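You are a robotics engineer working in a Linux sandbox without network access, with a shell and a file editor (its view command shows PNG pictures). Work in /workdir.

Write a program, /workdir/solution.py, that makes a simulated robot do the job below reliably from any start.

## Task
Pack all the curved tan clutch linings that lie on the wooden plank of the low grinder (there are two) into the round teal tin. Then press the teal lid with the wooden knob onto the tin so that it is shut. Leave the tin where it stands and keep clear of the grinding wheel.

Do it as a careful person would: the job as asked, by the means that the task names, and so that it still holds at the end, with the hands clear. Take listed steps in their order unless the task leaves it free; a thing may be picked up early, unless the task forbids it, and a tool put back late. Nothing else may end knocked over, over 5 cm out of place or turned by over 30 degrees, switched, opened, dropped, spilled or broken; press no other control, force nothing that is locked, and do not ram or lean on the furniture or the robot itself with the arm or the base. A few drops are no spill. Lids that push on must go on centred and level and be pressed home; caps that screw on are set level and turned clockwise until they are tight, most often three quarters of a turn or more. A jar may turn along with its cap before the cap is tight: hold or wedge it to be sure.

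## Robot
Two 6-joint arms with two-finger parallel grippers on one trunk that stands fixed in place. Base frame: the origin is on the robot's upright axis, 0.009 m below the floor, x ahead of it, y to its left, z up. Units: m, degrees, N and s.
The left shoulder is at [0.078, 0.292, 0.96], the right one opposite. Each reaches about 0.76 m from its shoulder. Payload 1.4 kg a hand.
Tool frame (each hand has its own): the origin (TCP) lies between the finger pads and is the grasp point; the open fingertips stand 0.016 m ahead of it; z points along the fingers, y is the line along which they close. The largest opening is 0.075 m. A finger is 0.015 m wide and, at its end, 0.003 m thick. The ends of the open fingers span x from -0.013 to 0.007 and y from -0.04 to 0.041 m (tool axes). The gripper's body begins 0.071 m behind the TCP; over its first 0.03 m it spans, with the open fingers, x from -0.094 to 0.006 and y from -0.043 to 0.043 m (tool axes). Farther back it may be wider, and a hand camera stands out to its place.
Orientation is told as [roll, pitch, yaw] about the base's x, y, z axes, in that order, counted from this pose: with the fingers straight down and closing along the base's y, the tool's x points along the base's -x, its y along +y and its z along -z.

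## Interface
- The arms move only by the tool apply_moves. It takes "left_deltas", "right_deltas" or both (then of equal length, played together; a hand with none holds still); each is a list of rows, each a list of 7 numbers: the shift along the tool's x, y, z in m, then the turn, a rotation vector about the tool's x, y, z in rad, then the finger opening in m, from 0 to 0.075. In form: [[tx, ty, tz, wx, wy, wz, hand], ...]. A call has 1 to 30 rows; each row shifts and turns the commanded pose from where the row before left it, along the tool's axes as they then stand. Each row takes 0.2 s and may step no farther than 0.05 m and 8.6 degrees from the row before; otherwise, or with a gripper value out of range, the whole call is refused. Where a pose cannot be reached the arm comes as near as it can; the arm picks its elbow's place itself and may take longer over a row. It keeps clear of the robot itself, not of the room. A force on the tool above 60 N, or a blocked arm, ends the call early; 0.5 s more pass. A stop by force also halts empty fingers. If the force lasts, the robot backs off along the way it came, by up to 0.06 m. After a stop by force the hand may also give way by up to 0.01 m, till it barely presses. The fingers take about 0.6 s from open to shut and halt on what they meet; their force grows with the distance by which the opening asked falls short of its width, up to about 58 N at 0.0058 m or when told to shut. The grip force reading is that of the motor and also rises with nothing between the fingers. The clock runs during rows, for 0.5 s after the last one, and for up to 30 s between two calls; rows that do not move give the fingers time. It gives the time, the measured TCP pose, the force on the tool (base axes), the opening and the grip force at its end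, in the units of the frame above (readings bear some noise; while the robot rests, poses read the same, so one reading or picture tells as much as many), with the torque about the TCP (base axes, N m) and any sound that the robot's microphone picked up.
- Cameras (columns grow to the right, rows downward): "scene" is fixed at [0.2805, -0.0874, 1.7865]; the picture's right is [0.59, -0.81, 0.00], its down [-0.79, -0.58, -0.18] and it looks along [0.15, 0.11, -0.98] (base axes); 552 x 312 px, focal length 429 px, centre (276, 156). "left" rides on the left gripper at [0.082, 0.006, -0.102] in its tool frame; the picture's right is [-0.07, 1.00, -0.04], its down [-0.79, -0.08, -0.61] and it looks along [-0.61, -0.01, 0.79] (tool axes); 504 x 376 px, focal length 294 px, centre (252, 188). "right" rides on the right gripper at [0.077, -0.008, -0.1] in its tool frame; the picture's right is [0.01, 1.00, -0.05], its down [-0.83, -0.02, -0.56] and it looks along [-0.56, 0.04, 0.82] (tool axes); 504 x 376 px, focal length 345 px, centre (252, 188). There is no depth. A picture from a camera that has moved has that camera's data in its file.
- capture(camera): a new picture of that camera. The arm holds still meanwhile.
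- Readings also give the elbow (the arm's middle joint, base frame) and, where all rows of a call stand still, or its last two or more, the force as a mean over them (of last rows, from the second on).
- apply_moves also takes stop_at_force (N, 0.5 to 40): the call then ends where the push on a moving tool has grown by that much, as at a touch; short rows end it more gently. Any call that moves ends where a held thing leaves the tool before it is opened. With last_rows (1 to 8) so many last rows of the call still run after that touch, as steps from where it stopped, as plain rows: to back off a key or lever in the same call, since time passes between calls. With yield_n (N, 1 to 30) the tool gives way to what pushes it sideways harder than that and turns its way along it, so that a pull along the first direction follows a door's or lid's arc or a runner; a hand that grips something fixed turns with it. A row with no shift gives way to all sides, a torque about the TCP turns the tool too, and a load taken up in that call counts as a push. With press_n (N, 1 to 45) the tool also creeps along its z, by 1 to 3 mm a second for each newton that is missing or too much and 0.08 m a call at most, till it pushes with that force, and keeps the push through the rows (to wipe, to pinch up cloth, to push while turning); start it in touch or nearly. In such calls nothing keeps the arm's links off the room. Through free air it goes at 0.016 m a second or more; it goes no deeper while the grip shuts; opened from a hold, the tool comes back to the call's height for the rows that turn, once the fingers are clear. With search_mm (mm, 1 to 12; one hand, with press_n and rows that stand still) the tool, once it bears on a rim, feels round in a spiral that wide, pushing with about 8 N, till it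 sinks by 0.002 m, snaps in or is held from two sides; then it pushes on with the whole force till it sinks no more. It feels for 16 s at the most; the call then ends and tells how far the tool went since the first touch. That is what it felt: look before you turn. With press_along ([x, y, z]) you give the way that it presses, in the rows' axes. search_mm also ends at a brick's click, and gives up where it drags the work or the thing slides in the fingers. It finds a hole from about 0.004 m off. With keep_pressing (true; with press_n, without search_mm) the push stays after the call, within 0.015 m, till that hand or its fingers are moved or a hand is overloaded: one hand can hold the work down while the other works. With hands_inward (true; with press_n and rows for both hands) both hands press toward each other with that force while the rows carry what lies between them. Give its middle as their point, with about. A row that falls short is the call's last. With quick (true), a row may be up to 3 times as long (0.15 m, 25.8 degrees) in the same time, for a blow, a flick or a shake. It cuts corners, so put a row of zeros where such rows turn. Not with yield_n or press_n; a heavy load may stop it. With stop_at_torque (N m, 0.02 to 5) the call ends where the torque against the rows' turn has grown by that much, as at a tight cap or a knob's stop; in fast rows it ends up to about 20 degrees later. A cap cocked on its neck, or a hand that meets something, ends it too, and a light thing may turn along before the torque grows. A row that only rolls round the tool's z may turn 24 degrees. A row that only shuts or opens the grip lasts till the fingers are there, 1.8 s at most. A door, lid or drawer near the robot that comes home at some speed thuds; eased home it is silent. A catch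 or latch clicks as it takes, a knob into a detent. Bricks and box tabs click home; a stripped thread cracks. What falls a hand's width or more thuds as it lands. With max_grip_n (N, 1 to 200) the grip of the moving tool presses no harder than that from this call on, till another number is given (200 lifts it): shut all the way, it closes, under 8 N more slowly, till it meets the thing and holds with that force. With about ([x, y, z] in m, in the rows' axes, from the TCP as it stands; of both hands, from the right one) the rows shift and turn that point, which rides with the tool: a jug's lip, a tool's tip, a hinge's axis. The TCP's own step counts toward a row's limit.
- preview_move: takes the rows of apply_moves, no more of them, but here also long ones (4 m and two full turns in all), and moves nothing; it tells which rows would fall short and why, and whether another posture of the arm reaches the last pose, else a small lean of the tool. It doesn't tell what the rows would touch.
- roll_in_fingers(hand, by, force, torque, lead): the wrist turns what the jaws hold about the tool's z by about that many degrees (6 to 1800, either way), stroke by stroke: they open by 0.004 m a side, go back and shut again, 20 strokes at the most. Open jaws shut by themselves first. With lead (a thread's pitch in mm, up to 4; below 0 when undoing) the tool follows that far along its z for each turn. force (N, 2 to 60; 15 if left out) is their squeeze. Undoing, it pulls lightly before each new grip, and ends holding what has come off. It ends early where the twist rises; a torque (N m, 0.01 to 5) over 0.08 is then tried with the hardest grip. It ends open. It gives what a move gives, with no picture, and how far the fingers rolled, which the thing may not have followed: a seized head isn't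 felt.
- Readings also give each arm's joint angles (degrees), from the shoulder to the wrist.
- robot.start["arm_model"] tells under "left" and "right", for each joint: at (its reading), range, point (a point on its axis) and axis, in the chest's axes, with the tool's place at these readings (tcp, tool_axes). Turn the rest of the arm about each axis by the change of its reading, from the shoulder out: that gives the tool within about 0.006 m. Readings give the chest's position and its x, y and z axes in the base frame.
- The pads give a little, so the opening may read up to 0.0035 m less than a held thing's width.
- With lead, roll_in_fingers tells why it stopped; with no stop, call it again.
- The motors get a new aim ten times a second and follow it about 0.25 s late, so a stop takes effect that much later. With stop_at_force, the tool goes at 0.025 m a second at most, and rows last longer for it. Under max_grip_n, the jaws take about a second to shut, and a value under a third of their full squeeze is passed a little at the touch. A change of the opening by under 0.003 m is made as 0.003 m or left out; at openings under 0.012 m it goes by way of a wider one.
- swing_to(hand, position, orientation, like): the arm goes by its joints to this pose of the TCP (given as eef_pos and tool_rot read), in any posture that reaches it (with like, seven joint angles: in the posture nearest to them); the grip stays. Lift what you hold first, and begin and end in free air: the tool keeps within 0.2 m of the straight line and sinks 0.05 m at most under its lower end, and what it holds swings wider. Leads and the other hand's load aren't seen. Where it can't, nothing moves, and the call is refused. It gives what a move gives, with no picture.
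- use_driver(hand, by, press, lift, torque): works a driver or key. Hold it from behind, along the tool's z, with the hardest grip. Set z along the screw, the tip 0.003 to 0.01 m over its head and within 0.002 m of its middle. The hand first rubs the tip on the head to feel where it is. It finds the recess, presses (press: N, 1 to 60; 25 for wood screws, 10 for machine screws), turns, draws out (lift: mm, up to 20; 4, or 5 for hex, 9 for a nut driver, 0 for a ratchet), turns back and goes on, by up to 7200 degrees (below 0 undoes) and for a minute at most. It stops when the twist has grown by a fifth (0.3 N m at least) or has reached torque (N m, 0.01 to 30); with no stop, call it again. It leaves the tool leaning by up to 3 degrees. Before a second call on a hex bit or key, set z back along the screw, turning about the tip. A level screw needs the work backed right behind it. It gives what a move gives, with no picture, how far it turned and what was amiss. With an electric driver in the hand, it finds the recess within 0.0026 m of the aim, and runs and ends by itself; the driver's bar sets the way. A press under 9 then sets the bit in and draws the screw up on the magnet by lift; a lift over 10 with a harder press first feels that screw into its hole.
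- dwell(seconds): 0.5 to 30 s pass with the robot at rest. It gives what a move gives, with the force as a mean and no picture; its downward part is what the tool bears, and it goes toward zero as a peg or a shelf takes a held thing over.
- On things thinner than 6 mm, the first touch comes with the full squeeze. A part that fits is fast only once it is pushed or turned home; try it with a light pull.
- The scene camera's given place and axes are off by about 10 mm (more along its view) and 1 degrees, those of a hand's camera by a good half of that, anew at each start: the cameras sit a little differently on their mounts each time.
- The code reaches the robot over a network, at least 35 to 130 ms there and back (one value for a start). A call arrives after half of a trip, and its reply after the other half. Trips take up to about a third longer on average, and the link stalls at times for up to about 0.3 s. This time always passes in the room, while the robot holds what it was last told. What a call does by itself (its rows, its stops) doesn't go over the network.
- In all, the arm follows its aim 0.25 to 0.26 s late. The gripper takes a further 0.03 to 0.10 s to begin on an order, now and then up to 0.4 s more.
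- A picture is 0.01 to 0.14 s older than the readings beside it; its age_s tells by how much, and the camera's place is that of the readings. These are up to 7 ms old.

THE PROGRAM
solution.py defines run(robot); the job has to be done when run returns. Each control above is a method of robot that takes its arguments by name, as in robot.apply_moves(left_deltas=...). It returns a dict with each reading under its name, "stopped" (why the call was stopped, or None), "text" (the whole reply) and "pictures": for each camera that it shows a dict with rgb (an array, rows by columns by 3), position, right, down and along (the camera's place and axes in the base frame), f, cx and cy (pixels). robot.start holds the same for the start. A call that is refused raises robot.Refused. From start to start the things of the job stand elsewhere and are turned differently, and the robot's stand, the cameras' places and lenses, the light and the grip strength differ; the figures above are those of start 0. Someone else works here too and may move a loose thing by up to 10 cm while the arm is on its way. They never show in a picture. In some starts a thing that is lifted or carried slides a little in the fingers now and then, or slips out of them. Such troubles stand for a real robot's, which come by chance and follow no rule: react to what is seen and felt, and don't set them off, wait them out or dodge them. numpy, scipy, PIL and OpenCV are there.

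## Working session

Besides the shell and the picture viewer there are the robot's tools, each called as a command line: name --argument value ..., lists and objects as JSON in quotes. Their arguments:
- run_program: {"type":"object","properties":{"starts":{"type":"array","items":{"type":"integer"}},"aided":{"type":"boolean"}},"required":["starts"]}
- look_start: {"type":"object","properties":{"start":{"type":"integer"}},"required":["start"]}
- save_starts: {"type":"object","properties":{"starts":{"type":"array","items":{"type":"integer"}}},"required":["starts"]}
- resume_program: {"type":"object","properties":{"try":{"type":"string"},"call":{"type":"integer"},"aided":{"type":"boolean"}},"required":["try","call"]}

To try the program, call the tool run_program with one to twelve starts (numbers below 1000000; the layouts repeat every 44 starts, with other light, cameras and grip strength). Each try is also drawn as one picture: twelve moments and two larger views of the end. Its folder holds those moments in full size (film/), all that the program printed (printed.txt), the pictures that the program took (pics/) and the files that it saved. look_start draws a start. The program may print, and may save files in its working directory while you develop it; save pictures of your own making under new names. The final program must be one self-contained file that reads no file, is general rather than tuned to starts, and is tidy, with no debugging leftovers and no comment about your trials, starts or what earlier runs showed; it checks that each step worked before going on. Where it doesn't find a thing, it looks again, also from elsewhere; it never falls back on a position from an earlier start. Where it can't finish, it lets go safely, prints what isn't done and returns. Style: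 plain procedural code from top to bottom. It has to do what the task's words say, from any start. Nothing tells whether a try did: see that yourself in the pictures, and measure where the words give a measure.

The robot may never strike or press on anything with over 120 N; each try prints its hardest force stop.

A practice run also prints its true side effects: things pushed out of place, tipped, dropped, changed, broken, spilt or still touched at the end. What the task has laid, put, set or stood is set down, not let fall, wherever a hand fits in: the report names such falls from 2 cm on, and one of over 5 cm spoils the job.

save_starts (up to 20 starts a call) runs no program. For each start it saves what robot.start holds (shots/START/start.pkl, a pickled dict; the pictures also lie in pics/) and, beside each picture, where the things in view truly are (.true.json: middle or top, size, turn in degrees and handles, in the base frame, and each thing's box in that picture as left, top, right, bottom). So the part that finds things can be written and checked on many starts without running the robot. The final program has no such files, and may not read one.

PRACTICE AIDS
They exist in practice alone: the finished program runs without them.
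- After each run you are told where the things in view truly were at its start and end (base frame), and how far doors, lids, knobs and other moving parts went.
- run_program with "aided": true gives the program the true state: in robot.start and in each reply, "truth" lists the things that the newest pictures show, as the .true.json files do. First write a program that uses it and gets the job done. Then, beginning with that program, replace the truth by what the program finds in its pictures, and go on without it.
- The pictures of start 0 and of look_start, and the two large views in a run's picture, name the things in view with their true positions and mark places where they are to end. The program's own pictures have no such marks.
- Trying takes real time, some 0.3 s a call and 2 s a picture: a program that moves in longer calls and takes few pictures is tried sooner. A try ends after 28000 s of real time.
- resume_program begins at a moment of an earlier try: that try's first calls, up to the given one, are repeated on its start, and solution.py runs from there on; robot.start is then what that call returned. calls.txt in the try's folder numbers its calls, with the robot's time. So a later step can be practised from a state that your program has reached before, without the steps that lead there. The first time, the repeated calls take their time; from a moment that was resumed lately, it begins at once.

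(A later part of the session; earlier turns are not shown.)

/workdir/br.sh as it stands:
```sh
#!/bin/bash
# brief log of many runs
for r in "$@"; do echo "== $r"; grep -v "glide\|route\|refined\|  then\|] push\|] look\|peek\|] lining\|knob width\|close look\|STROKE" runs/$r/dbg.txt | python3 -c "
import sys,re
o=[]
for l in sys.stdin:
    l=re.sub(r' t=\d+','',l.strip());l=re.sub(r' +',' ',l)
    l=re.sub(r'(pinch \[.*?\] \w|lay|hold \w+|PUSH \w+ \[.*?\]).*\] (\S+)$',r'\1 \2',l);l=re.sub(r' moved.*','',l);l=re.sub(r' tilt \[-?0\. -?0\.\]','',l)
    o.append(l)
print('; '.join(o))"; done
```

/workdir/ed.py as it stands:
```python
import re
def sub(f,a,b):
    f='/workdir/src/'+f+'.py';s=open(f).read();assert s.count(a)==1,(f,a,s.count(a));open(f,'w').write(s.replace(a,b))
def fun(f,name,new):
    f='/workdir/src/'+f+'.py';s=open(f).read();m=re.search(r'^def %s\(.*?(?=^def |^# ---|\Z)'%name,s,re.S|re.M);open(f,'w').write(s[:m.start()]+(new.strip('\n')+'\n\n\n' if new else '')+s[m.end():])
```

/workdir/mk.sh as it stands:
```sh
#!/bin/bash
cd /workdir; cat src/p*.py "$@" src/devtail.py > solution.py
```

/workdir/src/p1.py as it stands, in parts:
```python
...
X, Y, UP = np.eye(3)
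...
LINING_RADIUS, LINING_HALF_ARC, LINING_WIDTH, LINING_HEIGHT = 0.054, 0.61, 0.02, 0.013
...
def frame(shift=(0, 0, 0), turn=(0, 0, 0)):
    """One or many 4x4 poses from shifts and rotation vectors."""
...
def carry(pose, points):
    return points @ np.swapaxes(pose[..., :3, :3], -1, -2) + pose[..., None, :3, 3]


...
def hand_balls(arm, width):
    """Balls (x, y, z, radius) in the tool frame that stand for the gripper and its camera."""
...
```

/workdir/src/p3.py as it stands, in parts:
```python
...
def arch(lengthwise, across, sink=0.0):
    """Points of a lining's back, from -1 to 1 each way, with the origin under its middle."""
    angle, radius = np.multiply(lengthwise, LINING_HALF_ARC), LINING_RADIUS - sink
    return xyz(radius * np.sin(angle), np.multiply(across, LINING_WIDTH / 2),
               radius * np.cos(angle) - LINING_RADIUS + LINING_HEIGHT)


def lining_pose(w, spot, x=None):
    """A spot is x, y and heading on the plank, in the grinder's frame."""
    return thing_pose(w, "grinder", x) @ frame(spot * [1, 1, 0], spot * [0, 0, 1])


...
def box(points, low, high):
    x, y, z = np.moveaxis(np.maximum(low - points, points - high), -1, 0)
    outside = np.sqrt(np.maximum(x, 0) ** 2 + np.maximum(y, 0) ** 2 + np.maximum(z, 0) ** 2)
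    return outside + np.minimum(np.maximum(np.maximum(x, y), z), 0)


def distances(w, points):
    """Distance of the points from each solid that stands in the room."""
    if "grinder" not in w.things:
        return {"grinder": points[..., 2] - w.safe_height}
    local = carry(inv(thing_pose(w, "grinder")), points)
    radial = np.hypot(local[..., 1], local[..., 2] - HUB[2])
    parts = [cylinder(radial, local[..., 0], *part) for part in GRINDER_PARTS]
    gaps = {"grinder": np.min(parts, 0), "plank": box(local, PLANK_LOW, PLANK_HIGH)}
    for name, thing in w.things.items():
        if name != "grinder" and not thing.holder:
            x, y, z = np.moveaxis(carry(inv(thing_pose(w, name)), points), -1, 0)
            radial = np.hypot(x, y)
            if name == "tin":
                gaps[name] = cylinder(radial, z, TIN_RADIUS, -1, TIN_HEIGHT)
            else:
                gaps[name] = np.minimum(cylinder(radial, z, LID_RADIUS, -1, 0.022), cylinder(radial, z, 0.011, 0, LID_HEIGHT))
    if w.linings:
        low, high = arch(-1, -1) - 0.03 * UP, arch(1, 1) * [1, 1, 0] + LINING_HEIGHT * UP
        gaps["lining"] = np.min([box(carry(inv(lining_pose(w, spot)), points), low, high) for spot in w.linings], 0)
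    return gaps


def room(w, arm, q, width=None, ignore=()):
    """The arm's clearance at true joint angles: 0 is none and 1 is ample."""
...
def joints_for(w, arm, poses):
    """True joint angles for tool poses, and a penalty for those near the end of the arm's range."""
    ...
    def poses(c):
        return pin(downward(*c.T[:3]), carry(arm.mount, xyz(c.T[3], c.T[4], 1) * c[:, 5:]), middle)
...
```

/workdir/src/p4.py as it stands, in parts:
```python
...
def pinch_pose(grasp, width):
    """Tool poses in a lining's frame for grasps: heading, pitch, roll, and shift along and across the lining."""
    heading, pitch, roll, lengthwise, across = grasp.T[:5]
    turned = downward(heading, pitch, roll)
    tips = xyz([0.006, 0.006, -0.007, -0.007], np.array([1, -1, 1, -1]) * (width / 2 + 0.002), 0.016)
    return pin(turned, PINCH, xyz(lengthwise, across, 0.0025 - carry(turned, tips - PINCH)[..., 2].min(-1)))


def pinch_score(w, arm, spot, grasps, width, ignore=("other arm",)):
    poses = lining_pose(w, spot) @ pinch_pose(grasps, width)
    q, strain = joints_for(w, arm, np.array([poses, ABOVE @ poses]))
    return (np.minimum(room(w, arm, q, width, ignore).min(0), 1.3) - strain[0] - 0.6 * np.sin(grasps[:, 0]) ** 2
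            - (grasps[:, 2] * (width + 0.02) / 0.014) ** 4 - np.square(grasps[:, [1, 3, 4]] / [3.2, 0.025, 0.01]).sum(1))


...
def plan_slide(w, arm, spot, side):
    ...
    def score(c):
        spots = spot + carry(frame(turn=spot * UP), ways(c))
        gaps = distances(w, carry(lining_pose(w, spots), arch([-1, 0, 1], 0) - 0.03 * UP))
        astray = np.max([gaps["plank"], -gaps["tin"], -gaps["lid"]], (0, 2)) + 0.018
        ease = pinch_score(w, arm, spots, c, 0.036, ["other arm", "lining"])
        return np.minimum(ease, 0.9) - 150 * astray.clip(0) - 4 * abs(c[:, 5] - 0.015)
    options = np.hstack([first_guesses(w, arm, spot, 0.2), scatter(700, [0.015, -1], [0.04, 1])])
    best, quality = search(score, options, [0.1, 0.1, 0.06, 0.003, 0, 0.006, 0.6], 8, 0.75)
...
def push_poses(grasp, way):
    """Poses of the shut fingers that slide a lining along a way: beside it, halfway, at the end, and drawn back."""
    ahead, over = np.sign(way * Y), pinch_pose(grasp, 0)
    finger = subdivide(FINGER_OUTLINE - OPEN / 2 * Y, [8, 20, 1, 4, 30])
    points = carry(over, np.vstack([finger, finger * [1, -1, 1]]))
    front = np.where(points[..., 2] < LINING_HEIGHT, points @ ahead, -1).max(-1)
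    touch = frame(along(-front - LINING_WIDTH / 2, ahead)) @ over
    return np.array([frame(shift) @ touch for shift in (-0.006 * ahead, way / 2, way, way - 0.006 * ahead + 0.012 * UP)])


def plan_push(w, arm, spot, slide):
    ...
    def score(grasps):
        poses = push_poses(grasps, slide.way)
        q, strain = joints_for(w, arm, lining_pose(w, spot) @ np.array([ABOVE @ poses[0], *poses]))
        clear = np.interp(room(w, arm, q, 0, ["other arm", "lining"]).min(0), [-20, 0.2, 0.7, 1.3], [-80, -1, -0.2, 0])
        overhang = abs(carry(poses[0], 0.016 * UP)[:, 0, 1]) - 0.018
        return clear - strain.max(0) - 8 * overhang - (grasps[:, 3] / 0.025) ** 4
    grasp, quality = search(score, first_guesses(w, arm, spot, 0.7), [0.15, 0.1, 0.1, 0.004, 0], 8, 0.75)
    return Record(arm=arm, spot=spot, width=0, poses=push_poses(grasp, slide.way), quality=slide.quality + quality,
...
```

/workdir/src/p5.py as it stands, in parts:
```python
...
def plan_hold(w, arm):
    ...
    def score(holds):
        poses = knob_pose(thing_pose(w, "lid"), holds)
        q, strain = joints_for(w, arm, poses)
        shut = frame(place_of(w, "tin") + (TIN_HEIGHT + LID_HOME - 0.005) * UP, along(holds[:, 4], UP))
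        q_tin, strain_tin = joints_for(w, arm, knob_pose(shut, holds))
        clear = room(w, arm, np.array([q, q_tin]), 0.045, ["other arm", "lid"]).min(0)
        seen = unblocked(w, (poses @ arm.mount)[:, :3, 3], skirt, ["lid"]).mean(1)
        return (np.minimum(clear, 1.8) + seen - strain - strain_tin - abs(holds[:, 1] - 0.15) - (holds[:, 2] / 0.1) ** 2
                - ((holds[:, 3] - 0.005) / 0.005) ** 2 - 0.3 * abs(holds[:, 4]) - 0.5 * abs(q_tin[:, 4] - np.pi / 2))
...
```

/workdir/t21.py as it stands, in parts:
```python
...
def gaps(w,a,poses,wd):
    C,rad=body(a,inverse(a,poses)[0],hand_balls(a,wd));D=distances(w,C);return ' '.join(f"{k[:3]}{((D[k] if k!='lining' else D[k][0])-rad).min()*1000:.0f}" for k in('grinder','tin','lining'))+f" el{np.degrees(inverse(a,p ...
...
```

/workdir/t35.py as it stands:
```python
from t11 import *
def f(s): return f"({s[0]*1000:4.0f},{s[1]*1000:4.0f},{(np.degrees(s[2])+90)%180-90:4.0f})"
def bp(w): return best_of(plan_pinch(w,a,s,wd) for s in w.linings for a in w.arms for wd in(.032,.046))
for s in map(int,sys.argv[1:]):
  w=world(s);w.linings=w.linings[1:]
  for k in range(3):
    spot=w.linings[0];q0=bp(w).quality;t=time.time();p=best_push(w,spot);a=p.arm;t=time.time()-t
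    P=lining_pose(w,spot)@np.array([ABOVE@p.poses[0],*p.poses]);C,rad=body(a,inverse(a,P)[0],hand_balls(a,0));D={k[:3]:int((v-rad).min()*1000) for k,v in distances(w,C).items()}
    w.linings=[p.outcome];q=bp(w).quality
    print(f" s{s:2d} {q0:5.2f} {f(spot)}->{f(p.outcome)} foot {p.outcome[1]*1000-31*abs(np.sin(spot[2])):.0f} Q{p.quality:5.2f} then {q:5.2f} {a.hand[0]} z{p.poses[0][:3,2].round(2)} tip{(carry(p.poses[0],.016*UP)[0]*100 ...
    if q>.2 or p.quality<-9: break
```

```bash
cd /workdir && cat > e4.py <<'E'
from ed import *
sub('p3','''    if w.linings:
        low, high = arch(-1, -1) - 0.03 * UP, arch(1, 1) * [1, 1, 0] + LINING_HEIGHT * UP
        gaps["lining"] = np.min([box(carry(inv(lining_pose(w, spot)), points), low, high) for spot in w.linings], 0)
''','''    if w.linings:
        gaps["lining"] = np.min([box(carry(inv(lining_pose(w, spot)), points), *LINING_BOX) for spot in w.linings], 0)
''')
sub('p1','''HUB =''','''LINING_BOX = np.array([[-0.031, -0.01, -0.03], [0.031, 0.01, LINING_HEIGHT]])
HUB =''')
sub('p4','0.0025 - carry','0.002 - carry')
sub('p4','/ 0.014) ** 4','/ 0.016) ** 4')
sub('p4','''        ease = pinch_score(w, arm, spots, c, 0.036, ["other arm", "lining"])
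        return np.minimum(ease, 0.9) - 150 * astray.clip(0) - 4 * abs(c[:, 5] - 0.015)
''','''        across = 0.003 - box(carry(pinch_pose(c, 0.034), hand_balls(arm, 0.034)[:, :3]), *LINING_BOX).min(1)
        ease = pinch_score(w, arm, spots, c, 0.034, ["other arm", "lining"])
        return np.minimum(ease, 0.9) - 150 * (astray.clip(0) + across.clip(0)) - 4 * abs(c[:, 5] - 0.015)
''')
sub('p4','(0, 2)) + 0.018','(0, 2)) + 0.016')
sub('p4','''    ahead, over = np.sign(way * Y), pinch_pose(grasp, 0)
''','''    ahead, over = np.sign(way * Y), frame(0.004 * UP) @ pinch_pose(grasp, 0)
''')
sub('p4','''    front = np.where(points[..., 2] < LINING_HEIGHT, points @ ahead, -1).max(-1)
''','''    front = np.where(points[..., 2] < LINING_HEIGHT - points[..., 0] ** 2 / (2 * LINING_RADIUS), points @ ahead, -1).max(-1)
''')
sub('p4','''        overhang = abs(carry(poses[0], 0.016 * UP)[:, 0, 1]) - 0.018
        return clear - strain.max(0) - 8 * overhang - (grasps[:, 3] / 0.025) ** 4
''','''        lengthwise, across, _ = carry(poses[0], 0.016 * UP)[:, 0].T
        return clear - strain.max(0) - 8 * (abs(across) - 0.018) - (lengthwise / 0.027) ** 4
''')
E
python3 e4.py; cat t34.py; grep -h WHEEL runs/026*/dbg.txt runs/025_start{53,71,79,101,83}/dbg.txt | awk '{print $4}' | sort -n | uniq -c | tr '\n' ' '
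export OMP_NUM_THREADS=1; python3 t35.py 20 22 25 0 23 19 > /tmp/a 2>&1 & python3 t35.py 9 18 33 27 35 10 > /tmp/b 2>&1; wait; cat /tmp/a /tmp/b
```

```text
from t11 import *
from solution import *
for s in STARTS[int(sys.argv[1])::2]:
    w=world(s);w.linings=w.linings[1:];spot=w.linings[0];p=best_pinch(w,[spot]);a=p.arm;g=p.grasp
    P=pinch_pose(w,spot,g,p.width);C,rad=body(a,inverse(a,np.array([P,frame(.012*UP)@P]))[0],hand_balls(a,p.width));D={k[:3]:int((v-rad).min()*1000) for k,v in distances(w,C).items()}
    tin=carry(inv(thing_pose(w,'grinder')),place_of(w,'tin'))[0]*1000
    if p.quality<0.9: print(f"{p.quality:5.2f} s{s:2d} tin({tin[0]:.0f},{tin[1]:.0f}) ({spot[0]*1000:4.0f},{spot[1]*1000:4.0f},{np.degrees(spot[2]):4.0f}) {a.hand[0]} {p.width} psi{(np.degrees(g[0])+90)%180-90:4.0f} pitch{np.degrees(g[1]):4.0f} roll{np.degrees(g[2]):4.0f} len{g[3]*1000:4.0f} wheel{D['gri']:3d} tin{D['tin']:3d} eye{eye_height(w,P@a.mount)*1000:4.0f} strain {joints_for(w,a,P)[1]:.2f}")
 s20 -0.66 ( -39, -26, -48)->( -64, -51, -48) foot -74 Q 0.03 then  0.71 r z[-0.34  0.8  -0.5 ] tip[-19.  31.  11.] wheel 11 tin  5 5s
 s22 -0.91 ( -37, -31, -39)->( -63, -51, -39) foot -71 Q 0.48 then  0.70 r z[-0.24  0.93 -0.29] tip[-18.  32.  12.] wheel 13 tin 18 5s
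 s25 -1.38 ( -31,  61, -60)->( -60,  44, -60) foot 17 Q-2.42 then -0.53 r z[-0.13  0.68 -0.72] tip[-18.  26.  10.] wheel  7 tin -2 5s
 s25 -0.52 ( -60,  44, -60)->( -60,  44, -60) foot 17 Q-1.09 then -0.51 r z[-0.2   0.47 -0.86] tip[-12.  24.   8.] wheel 13 tin  5 5s
 s25 -0.54 ( -60,  44, -60)->( -60,  44, -60) foot 17 Q-1.11 then -0.51 r z[-0.19  0.51 -0.84] tip[-8. 25.  8.] wheel 11 tin  3 5s
 s 0  0.12 ( -51,   7,  52)->( -44,  -7,  52) foot -31 Q 0.40 then  0.61 r z[ 0.73  0.59 -0.33] tip[-7. 29. 12.] wheel 10 tin  1 5s
 s23  0.16 ( -50, -25,  15)->( -47, -40,  15) foot -48 Q 0.83 then  0.64 r z[ 0.35  0.78 -0.52] tip[-4. 27. 11.] wheel 16 tin 10 5s
 s19  0.27 ( -42, -23,  18)->( -43, -38,  18) foot -47 Q 0.83 then  0.71 r z[ 0.39  0.73 -0.55] tip[-7. 26. 11.] wheel 15 tin 11 5s
 s 9 -0.74 ( -45, -24, -30)->( -67, -58, -30) foot -74 Q 0.21 then  0.51 r z[-0.16  0.87 -0.47] tip[-13.  33.  11.] wheel 15 tin  8 5s
 s18 -0.34 ( -39, -43, -28)->( -56, -59, -28) foot -73 Q 0.77 then  0.58 r z[ 0.06  0.89 -0.44] tip[-7. 30. 12.] wheel 15 tin 23 5s
 s33 -0.11 ( -33, -45, -20)->( -50, -63, -20) foot -74 Q 0.65 then  0.66 r z[ 0.1   0.9  -0.43] tip[-9. 30. 12.] wheel 15 tin 30 5s
 s27  0.10 ( -55,  -1, -68)->( -63,  -9, -68) foot -38 Q 0.45 then  0.31 r z[-0.54  0.59 -0.61] tip[12. 22. 10.] wheel 12 tin  4 5s
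 s35  0.09 ( -44, -48, -21)->( -57, -63, -21) foot -74 Q 0.73 then  0.70 r z[ 0.21  0.86 -0.46] tip[-5. 29. 12.] wheel 16 tin 21 5s
 s10  0.04 ( -42, -53, -25)->( -50, -61, -25) foot -74 Q 0.68 then  0.52 r z[-0.11  0.75 -0.65] tip[-3. 24.  9.] wheel 16 tin 12 5s
```

```bash
cd /workdir && python3 -c "
from ed import *
sub('p4','pinch.quality + 0.2:','pinch.quality + 0.4:')" && ./mk.sh
```

```text
(no output)
```

run_program --starts '[154,150,152,165,141,142,167,155]'

```text
start 154: the program ran to its end; ended at 236 s after 126 calls; force stops 0; side effects: none; picture: runs/031_start154/film.png
truly, at the start (base frame, m): clutch lining middle [0.552, -0.123, 0.555], turned 81.0 degrees; packing tin middle [0.536, -0.016, 0.573], turned -91.0 degrees; clutch lining middle [0.473, -0.064, 0.555], turned -76.0 degrees; lid middle [0.646, 0.022, 0.57], turned -91.0 degrees; low grinder wheel middle [0.687, -0.294, 0.673], turned to -0.0 degrees (shut 0.0, open 360.0)
truly, at the end (base frame, m): packing tin middle [0.538, -0.013, 0.573], turned -93.0 degrees; low grinder wheel middle [0.687, -0.294, 0.673], turned to -0.0 degrees (shut 0.0, open 360.0); low grinder switch middle [0.643, -0.334, 0.585], turned to -12.0 degrees (shut -12.0, open 12.0); fan rotor middle [0.182, -0.488, 0.533], turned to 0.0 degrees (shut 0.0, open 360.0); lid middle [0.538, -0.013, 0.606], turned -94.0 degrees
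truly, parts that move: low grinder wheel turns from 0 (shut) to 360 (open) degrees: -0 at the start, -0 to -0 on the way, -0 at the end; fan rotor turns from 0 (shut) to 360 (open) degrees: 0 at the start, 0 to 0 on the way, 0 at the end; low grinder switch turns from -12 (shut) to 12 (open) degrees: -12 at the start, -12 to -12 on the way, -12 at the end
Both linings are in the tin and its lid is pressed home.

start 150: the program ran to its end; ended at 198 s after 108 calls; force stops 0; side effects: none; picture: runs/031_start150/film.png
truly, at the start (base frame, m): clutch lining middle [0.541, -0.161, 0.55], turned -92.0 degrees; packing tin middle [0.545, -0.05, 0.569], turned -95.0 degrees; clutch lining middle [0.479, -0.085, 0.55], turned -75.0 degrees; lid middle [0.657, -0.019, 0.566], turned -95.0 degrees; low grinder wheel middle [0.677, -0.338, 0.669], turned to -0.0 degrees (shut 0.0, open 360.0)
truly, at the end (base frame, m): packing tin middle [0.552, -0.046, 0.569], turned -96.0 degrees; low grinder wheel middle [0.677, -0.338, 0.669], turned to -0.0 degrees (shut 0.0, open 360.0); low grinder switch middle [0.63, -0.375, 0.581], turned to -12.0 degrees (shut -12.0, open 12.0); lid middle [0.552, -0.046, 0.602], turned -95.0 degrees; fan rotor middle [0.16, -0.498, 0.529], turned to 0.0 degrees (shut 0.0, open 360.0)
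truly, parts that move: low grinder wheel turns from 0 (shut) to 360 (open) degrees: -0 at the start, -0 to -0 on the way, -0 at the end; low grinder switch turns from -12 (shut) to 12 (open) degrees: -12 at the start, -12 to -12 on the way, -12 at the end; fan rotor turns from 0 (shut) to 360 (open) degrees: 0 at the start, 0 to 0 on the way, 0 at the end
Both linings are in the tin and its lid is pressed home.

start 152: the program ran to its end; ended at 237 s after 121 calls; force stops 0; side effects: none; picture: runs/031_start152/film.png
truly, at the start (base frame, m): clutch lining middle [0.576, -0.1, 0.564], turned 74.0 degrees; packing tin middle [0.553, 0.002, 0.583], turned -89.0 degrees; clutch lining middle [0.486, -0.033, 0.564], turned -72.0 degrees; lid middle [0.662, 0.044, 0.579], turned -89.0 degrees; low grinder wheel middle [0.716, -0.27, 0.683], turned to -0.0 degrees (shut 0.0, open 360.0)
truly, at the end (base frame, m): packing tin middle [0.553, 0.002, 0.583], turned -89.0 degrees; fan rotor middle [0.218, -0.484, 0.543], turned to 0.0 degrees (shut 0.0, open 360.0); low grinder wheel middle [0.716, -0.27, 0.683], turned to -0.0 degrees (shut 0.0, open 360.0); low grinder switch middle [0.672, -0.312, 0.595], turned to -12.0 degrees (shut -12.0, open 12.0)
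truly, parts that move: low grinder wheel turns from 0 (shut) to 360 (open) degrees: -0 at the start, -0 to -0 on the way, -0 at the end; fan rotor turns from 0 (shut) to 360 (open) degrees: 0 at the start, 0 to 0 on the way, 0 at the end; low grinder switch turns from -12 (shut) to 12 (open) degrees: -12 at the start, -12 to -12 on the way, -12 at the end; fan head turns from 0 (shut) to -24 (open) degrees: -0.1 at the start, -0.1 to -0.1 on the way, -0.1 at the end
Both linings are in the tin and its lid is pressed home.

start 165: the program ran to its end; ended at 208 s after 108 calls; force stops 0; side effects: none; picture: runs/031_start165/film.png
truly, at the start (base frame, m): clutch lining middle [0.523, -0.086, 0.55], turned 104.0 degrees; packing tin middle [0.509, 0.031, 0.569], turned -87.0 degrees; clutch lining middle [0.445, -0.007, 0.55], turned -69.0 degrees; lid middle [0.617, 0.076, 0.565], turned -87.0 degrees; low grinder wheel middle [0.68, -0.237, 0.669], turned to -0.0 degrees (shut 0.0, open 360.0); low grinder switch middle [0.638, -0.28, 0.581], turned to -12.0 degrees (shut -12.0, open 12.0)
truly, at the end (base frame, m): packing tin middle [0.509, 0.032, 0.569], turned -87.0 degrees; low grinder wheel middle [0.68, -0.237, 0.669], turned to -0.0 degrees (shut 0.0, open 360.0); low grinder switch middle [0.638, -0.28, 0.581], turned to -12.0 degrees (shut -12.0, open 12.0); fan rotor middle [0.189, -0.465, 0.529], turned to 0.0 degrees (shut 0.0, open 360.0); lid middle [0.509, 0.032, 0.602], turned -87.0 degrees
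truly, parts that move: low grinder wheel turns from 0 (shut) to 360 (open) degrees: -0 at the start, -0 to -0 on the way, -0 at the end; low grinder switch turns from -12 (shut) to 12 (open) degrees: -12 at the start, -12 to -12 on the way, -12 at the end; fan rotor turns from 0 (shut) to 360 (open) degrees: 0 at the start, 0 to 0 on the way, 0 at the end
Both linings are in the tin and its lid is pressed home.

start 141: the program ran to its end; ended at 204 s after 115 calls; force stops 0; side effects: none; picture: runs/031_start141/film.png
truly, at the start (base frame, m): clutch lining middle [0.585, -0.033, 0.551], turned -87.0 degrees; packing tin middle [0.562, 0.062, 0.569], turned -88.0 degrees; clutch lining middle [0.504, 0.005, 0.551], turned -75.0 degrees; low grinder wheel middle [0.729, -0.207, 0.67], turned to -0.0 degrees (shut 0.0, open 360.0); low grinder switch middle [0.686, -0.25, 0.582], turned to -12.0 degrees (shut -12.0, open 12.0)
truly, at the end (base frame, m): packing tin middle [0.561, 0.064, 0.569], turned -88.0 degrees; fan rotor middle [0.235, -0.429, 0.53], turned to 0.0 degrees (shut 0.0, open 360.0); lid middle [0.561, 0.064, 0.602], turned -88.0 degrees
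truly, parts that move: low grinder wheel turns from 0 (shut) to 360 (open) degrees: -0 at the start, -0 to -0 on the way, -0 at the end; low grinder switch turns from -12 (shut) to 12 (open) degrees: -12 at the start, -12 to -12 on the way, -12 at the end; fan rotor turns from 0 (shut) to 360 (open) degrees: 0 at the start, 0 to 0 on the way, 0 at the end
Both linings are in the tin and its lid is pressed home.

start 142: the program ran to its end; ended at 196 s after 120 calls; force stops 0; side effects: none; picture: runs/031_start142/film.png
truly, at the start (base frame, m): clutch lining middle [0.518, -0.16, 0.551], turned 89.0 degrees; packing tin middle [0.536, -0.047, 0.569], turned -97.0 degrees; clutch lining middle [0.472, -0.096, 0.551], turned -76.0 degrees; low grinder wheel middle [0.658, -0.339, 0.669], turned to -0.0 degrees (shut 0.0, open 360.0); low grinder switch middle [0.609, -0.375, 0.582], turned to -12.0 degrees (shut -12.0, open 12.0); lid middle [0.65, -0.02, 0.566], turned -97.0 degrees
truly, at the end (base frame, m): packing tin middle [0.542, -0.055, 0.569], turned -96.0 degrees; low grinder wheel middle [0.658, -0.339, 0.669], turned to -0.0 degrees (shut 0.0, open 360.0); low grinder switch middle [0.609, -0.375, 0.582], turned to -12.0 degrees (shut -12.0, open 12.0); lid middle [0.542, -0.054, 0.602], turned -101.0 degrees
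truly, parts that move: low grinder wheel turns from 0 (shut) to 360 (open) degrees: -0 at the start, -0 to -0 on the way, -0 at the end; low grinder switch turns from -12 (shut) to 12 (open) degrees: -12 at the start, -12 to -12 on the way, -12 at the end; fan rotor turns from 0 (shut) to 360 (open) degrees: 0 at the start, 0 to 0 on the way, 0 at the end
Both linings are in the tin and its lid is pressed home.

start 167: the program ran to its end; ended at 171 s after 93 calls; force stops 0; side effects: none; picture: runs/031_start167/film.png
truly, at the start (base frame, m): clutch lining middle [0.461, -0.162, 0.562], turned -85.0 degrees; packing tin middle [0.47, -0.053, 0.58], turned -95.0 degrees; clutch lining middle [0.4, -0.086, 0.562], turned -74.0 degrees; low grinder wheel middle [0.602, -0.341, 0.68], turned to -0.0 degrees (shut 0.0, open 360.0); low grinder switch middle [0.555, -0.378, 0.592], turned to -12.0 degrees (shut -12.0, open 12.0); lid middle [0.583, -0.022, 0.577], turned -95.0 degrees
truly, at the end (base frame, m): packing tin middle [0.469, -0.053, 0.58], turned -95.0 degrees; low grinder wheel middle [0.602, -0.341, 0.68], turned to -0.0 degrees (shut 0.0, open 360.0); low grinder switch middle [0.555, -0.378, 0.592], turned to -12.0 degrees (shut -12.0, open 12.0); lid middle [0.469, -0.053, 0.613], turned -112.0 degrees
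truly, parts that move: low grinder wheel turns from 0 (shut) to 360 (open) degrees: -0 at the start, -0 to -0 on the way, -0 at the end; low grinder switch turns from -12 (shut) to 12 (open) degrees: -12 at the start, -12 to -12 on the way, -12 at the end
Both linings are in the tin and its lid is pressed home.

start 155: the program ran to its end; ended at 198 s after 106 calls; force stops 0; side effects: none; picture: runs/031_start155/film.png
truly, at the start (base frame, m): clutch lining middle [0.503, -0.111, 0.557], turned -46.0 degrees; packing tin middle [0.49, -0.018, 0.576], turned -92.0 degrees; clutch lining middle [0.426, -0.071, 0.557], turned -82.0 degrees; low grinder wheel middle [0.638, -0.299, 0.676], turned to -0.0 degrees (shut 0.0, open 360.0); lid middle [0.601, 0.019, 0.573], turned -92.0 degrees; low grinder switch middle [0.592, -0.338, 0.588], turned to -12.0 degrees (shut -12.0, open 12.0)
truly, at the end (base frame, m): packing tin middle [0.489, -0.018, 0.576], turned -92.0 degrees; low grinder wheel middle [0.638, -0.299, 0.676], turned to -0.0 degrees (shut 0.0, open 360.0); low grinder switch middle [0.592, -0.338, 0.588], turned to -12.0 degrees (shut -12.0, open 12.0); lid middle [0.489, -0.018, 0.609], turned -92.0 degrees; fan rotor middle [0.13, -0.486, 0.536], turned to 0.0 degrees (shut 0.0, open 360.0)
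truly, parts that move: low grinder wheel turns from 0 (shut) to 360 (open) degrees: -0 at the start, -0 to -0 on the way, -0 at the end; low grinder switch turns from -12 (shut) to 12 (open) degrees: -12 at the start, -12 to -12 on the way, -12 at the end; fan rotor turns from 0 (shut) to 360 (open) degrees: 0 at the start, 0 to 0 on the way, 0 at the end
Both linings are in the tin and its lid is pressed home.
```

```bash
cd /workdir && ./br.sh $(ls runs | grep ^031) | sed 's/\[[0-9]*\] press [0-9]*; //g' | cut -c1-1100
```

```text
== 031_start141
[14] pinch [-0.1227 -0.0724 2.8084] r 1.16; [21] width 0.0196; [22] lay 0.76; [24] lay 0.78; [32] CLING 0.22; [35] FILL 0.14; [40] pinch [-0.0461 -0.0247 2.6012] r -0.73; [40] PUSH right [-0.0722 -0.058 2.6012] 0.41; [51] second search found grinder; [53] pinch [-0.0666 -0.055 2.6317] r 0.39; [61] width 0.0196; [62] lay 0.74; [70] CLING 0.22; [73] FILL 0.32; [73] fit [107.9 45.9 -50. ]; [73] hold left 1.23; [91] fit [-5.9 -1.5 24.6] tilt [-6.2 2.9]; [95] fit [-0.9 4.6 10.9] tilt [-5.1 2. ]; [101] fit [-5.6 3.4 12.9] tilt [-5.2 2.5]; [104] fit [ 0.7 0.8 -9.6] tilt [ 0.4 -0.1]; [107] HEARD snap; [114] fit [ 0.9 1.5 -13.7] tilt [-0.7 0. ]; [115] end real 276 s
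== 031_start142
[16] pinch [-0.1192 -0.0728 2.9662] r 1.15; [23] width 0.019; [24] lay 1.58; [31] CLING 0.23; [34] FILL 0.15; [38] pinch [-0.0414 -0.0556 2.725 ] r 0.03; [38] PUSH right [-0.0475 -0.0615 2.725 ] 0.50; [51] pinch [-0.0442 -0.0629 2.7295] r 0.28; [58] width 0.0196; [59] lay 1.22; [66] CLING 0.13; [69] FILL 0.20; [69] fit [114.4 26.6 -49.9]; [69] hold left 0.56; [83] fit [-2.8 7.3 22.9] tilt [-4.8 2.4]; [89] fit [-4.6 1.2 15.2] tilt [-6.1 4.9]; [92] fit [ 0.7 1.6 -5.3] tilt [-3.4 2.3]; [95] fit [ 0.8 2.5 19. ] tilt [-1.6 1.2]; [99] fit [-5. 4.7 12.6] tilt [-4.6 3.4]; [105] fit [ 0.4 0.1 -10.8] tilt [-4.2 2.4]; [108] fit [ 0.8 0. -7.2] tilt [ 0.6 -0.1]; [112] HEARD snap; [119] fit [ -0.5 0.4 -13.1] tilt [0.3 0.7]; [120] end real 288 s
== 031_start150
[16] pinch [-0.135 -0.0708 2.9517] r 0.77; [24] width 0.0192; [25] lay 1.44; [32] CLING 0.21; [36] FILL 0.21; [40] pinch [-0.041 -0.0463 2.6517] r -0.29; [40] PUSH right [-0.0568 -0.0594 2.6517] 0.78; [56] pinch [-0.0533 -0.0605 2.6585] r 0.50; [63] width 0.0194; [64] lay 1.38; [71] CLING 0.25; [74] FILL 0.39; [74] fit [113.1 32.6 -50.1]; [74] hold left 0.74; [86] fit [-3.4 6. 22.8] tilt [-7.5 3.5]; [91] fit [-4.1 0.9 14. ] tilt [-4.5 3.1]; [94] fit [-0.5 -1. -8.5] tilt [-2.8 2. ]; [97] fit [-0.3 -1.4 -8.3] tilt [-1.3 1.1]; [100] HEARD snap; [107] fit [ -0.1 0.2 -13.5] tilt [-0.5 -0.4]; [108] end real 270 s
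== 031_start152
[12] second search found grinder; [14] pinch [-0.1436 -0.0683 2.8991] r 0.87; [24] width 0.0195; [25] lay 1.39; [33] CLING 0.23; [36] FILL 0.22; [40] pinch [-0.0401 -0.0268 2.292 ] r -0.58; [40] PUSH right [-0.0653 -0.0506 2.292 ] 0.09; [53] pinch [-0.0568 -0.0464 2.3052] r 0.05; [53] PUSH right [-0.0659 -0.0513 2.3052] 0.80; [60] second search found lid; [66] pinch [-0.0642 -0.0513 2.2848] r 0.75; [76] width 0.0195; [77] lay 1.12; [84] CLING 0.16; [87] FILL 0.26; [87] fit [109.6 43.2 -49.7]; [87] hold left 1.12; [105] fit [-8. 2.8 21.4] tilt [-4.7 2.6]; [108] fit [-5. 2. 13.5] tilt [-5.1 2.7]; [111] fit [ -0.3 -1.1 -10.8] tilt [-0.3 0.2]; [113] HEARD snap; [120] fit [ 0.1 0.2 -13.2] tilt [-0.5 -0.8]; [121] end real 314 s
== 031_start154
[16] pinch [-0.1299 -0.0694 2.8458] r 1.11; [23] width 0.019; [24] lay 1.57; [31] CLING 0.18; [34] FILL 0.21; [39] pinch [-0.0391 -0.0311 2.4663] r -0.79; [39] PUSH right [-0.0643 -0.0496 2.4663] 0.58; [54] pinch [-0.0494 -0.0425 2.4922] r -0.34; [54] PUSH right [-0.0627 -0.0517 2.4922] 0.80; [67] pinch [-0.0557 -0.0523 2.5066] r 0.49; [74] width 0.0195; [75] lay 1.25; [82] CLING 0.15; [85] FILL 0.41; [85] fit [112.5 33.5 -49.8]; [85] hold left 1.09; [103] fit [-4.6 3.3 20.9] tilt [-5.2 3.1]; [108] fit [-6.2 2.6 12.2] tilt [-4.7 3.1]; [111] fit [ -1.1 -2.3 -10.7] tilt [-3.1 2.2]; [114] fit [-1.7 -1.3 -8.8] tilt [ 1. -0.1]; [118] HEARD snap; [125] fit [ -1.4 -0.3 -12.9] tilt [ 0.1 -0.4]; [126] end real 317 s
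== 031_start155
[16] pinch [-0.1231 -0.0729 2.7387] r 1.25; [24] width 0.0192; [25] lay 1.81; [34] CLING 0.35; [37] FILL 0.22; [41] pinch [-0.0507 -0.0254 0.2734] r 0.19; [41] PUSH right [-0.0488 -0.0403 0.2734] 0.83; [54] pinch [-0.0476 -0.038 0.2585] r 0.58; [61] width 0.0196; [62] lay 1.11; [72] CLING 0.27; [75] FILL 0.31; [75] fit [111.7 36.2 -49.9]; [75] hold left 1.36; [88] fit [-5.7 4.5 21. ] tilt [-4.3 3.1]; [92] fit [-5.5 4.7 11.8] tilt [-4.7 3.3]; [95] fit [ -0.4 0.5 -12.3] tilt [0.1 0. ]; [98] HEARD snap; [105] fit [ 0.3 0.6 -13.7] tilt [-0.6 -0.8]; [106] end real 272 s
== 031_start165
[12] second search found grinder; [16] pinch [-0.1445 -0.0638 2.9033] l 0.79; [25] width 0.0192; [26] lay 1.62; [33] CLING 0.24; [36] FILL 0.20; [42] pinch [-0.0345 -0.0458 2.7805] r -0.11; [42] PUSH right [-0.0506 -0.0631 2.7805] 0.68; [55] pinch [-0.0448 -0.0661 2.7376] l 0.54; [63] width 0.0191; [64] lay 1.36; [72] CLING 0.27; [75] FILL 0.29; [75] fit [109. 43.4 -50.1]; [75] hold left 1.38; [92] fit [-8.8 3.3 25.6] tilt [-4.9 3.3]; [95] fit [-7.3 2.1 13.8] tilt [-4.7 3. ]; [98] fit [ 0.2 -0.5 -12.5] tilt [-2.6 1.6]; [100] HEARD snap; [101] HEARD pop; [102] HEARD snap; [107] fit [ 0.4 1.9 -14. ] tilt [0. 0.2]; [108] end real 281 s
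== 031_start167
[12] second search found grinder; [16] pinch [-0.1393 -0.0694 2.9415] r 0.93; [23] width 0.0194; [24] lay 1.60; [32] CLING 0.23; [35] FILL 0.23; [39] pinch [-0.0444 -0.0487 2.7634] l 0.20; [48] width 0.0204; [49] lay 1.30; [57] CLING 0.22; [61] FILL 0.38; [61] fit [113.4 29.8 -49.9]; [61] hold right 1.40; [62] WHEEL 8 at 9/10; [64] WHEEL 7 at 0/6; [74] fit [-3.8 -5.5 21.6] tilt [-5.7 -3.5]; [79] fit [-4.2 0.2 13.7] tilt [-4.6 -3.1]; [82] fit [ 0.2 -1.3 -12.2] tilt [0.1 0.4]; [85] HEARD snap; [92] fit [ 0.3 -2.1 -14.3] tilt [-0.4 0.8]; [93] end real 231 s
```

```bash
cd /workdir && cat > e5.py <<'E'
from ed import *
sub('p5','''        clear = room(w, arm, np.array([q, q_tin]), 0.045, ["other arm", "lid"]).min(0)
''','''        q_above = joints_for(w, arm, frame(0.03 * UP) @ poses)[0]
        clear = room(w, arm, np.array([q, q_above, q_tin]), 0.045, ["other arm", "lid"]).min(0)
''')
E
python3 e5.py && ./mk.sh; python3 -c "print([4400+44*k+k for k in range(44)])"
```

```text
[4400, 4445, 4490, 4535, 4580, 4625, 4670, 4715, 4760, 4805, 4850, 4895, 4940, 4985, 5030, 5075, 5120, 5165, 5210, 5255, 5300, 5345, 5390, 5435, 5480, 5525, 5570, 5615, 5660, 5705, 5750, 5795, 5840, 5885, 5930, 5975, 6020, 6065, 6110, 6155, 6200, 6245, 6290, 6335]
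```

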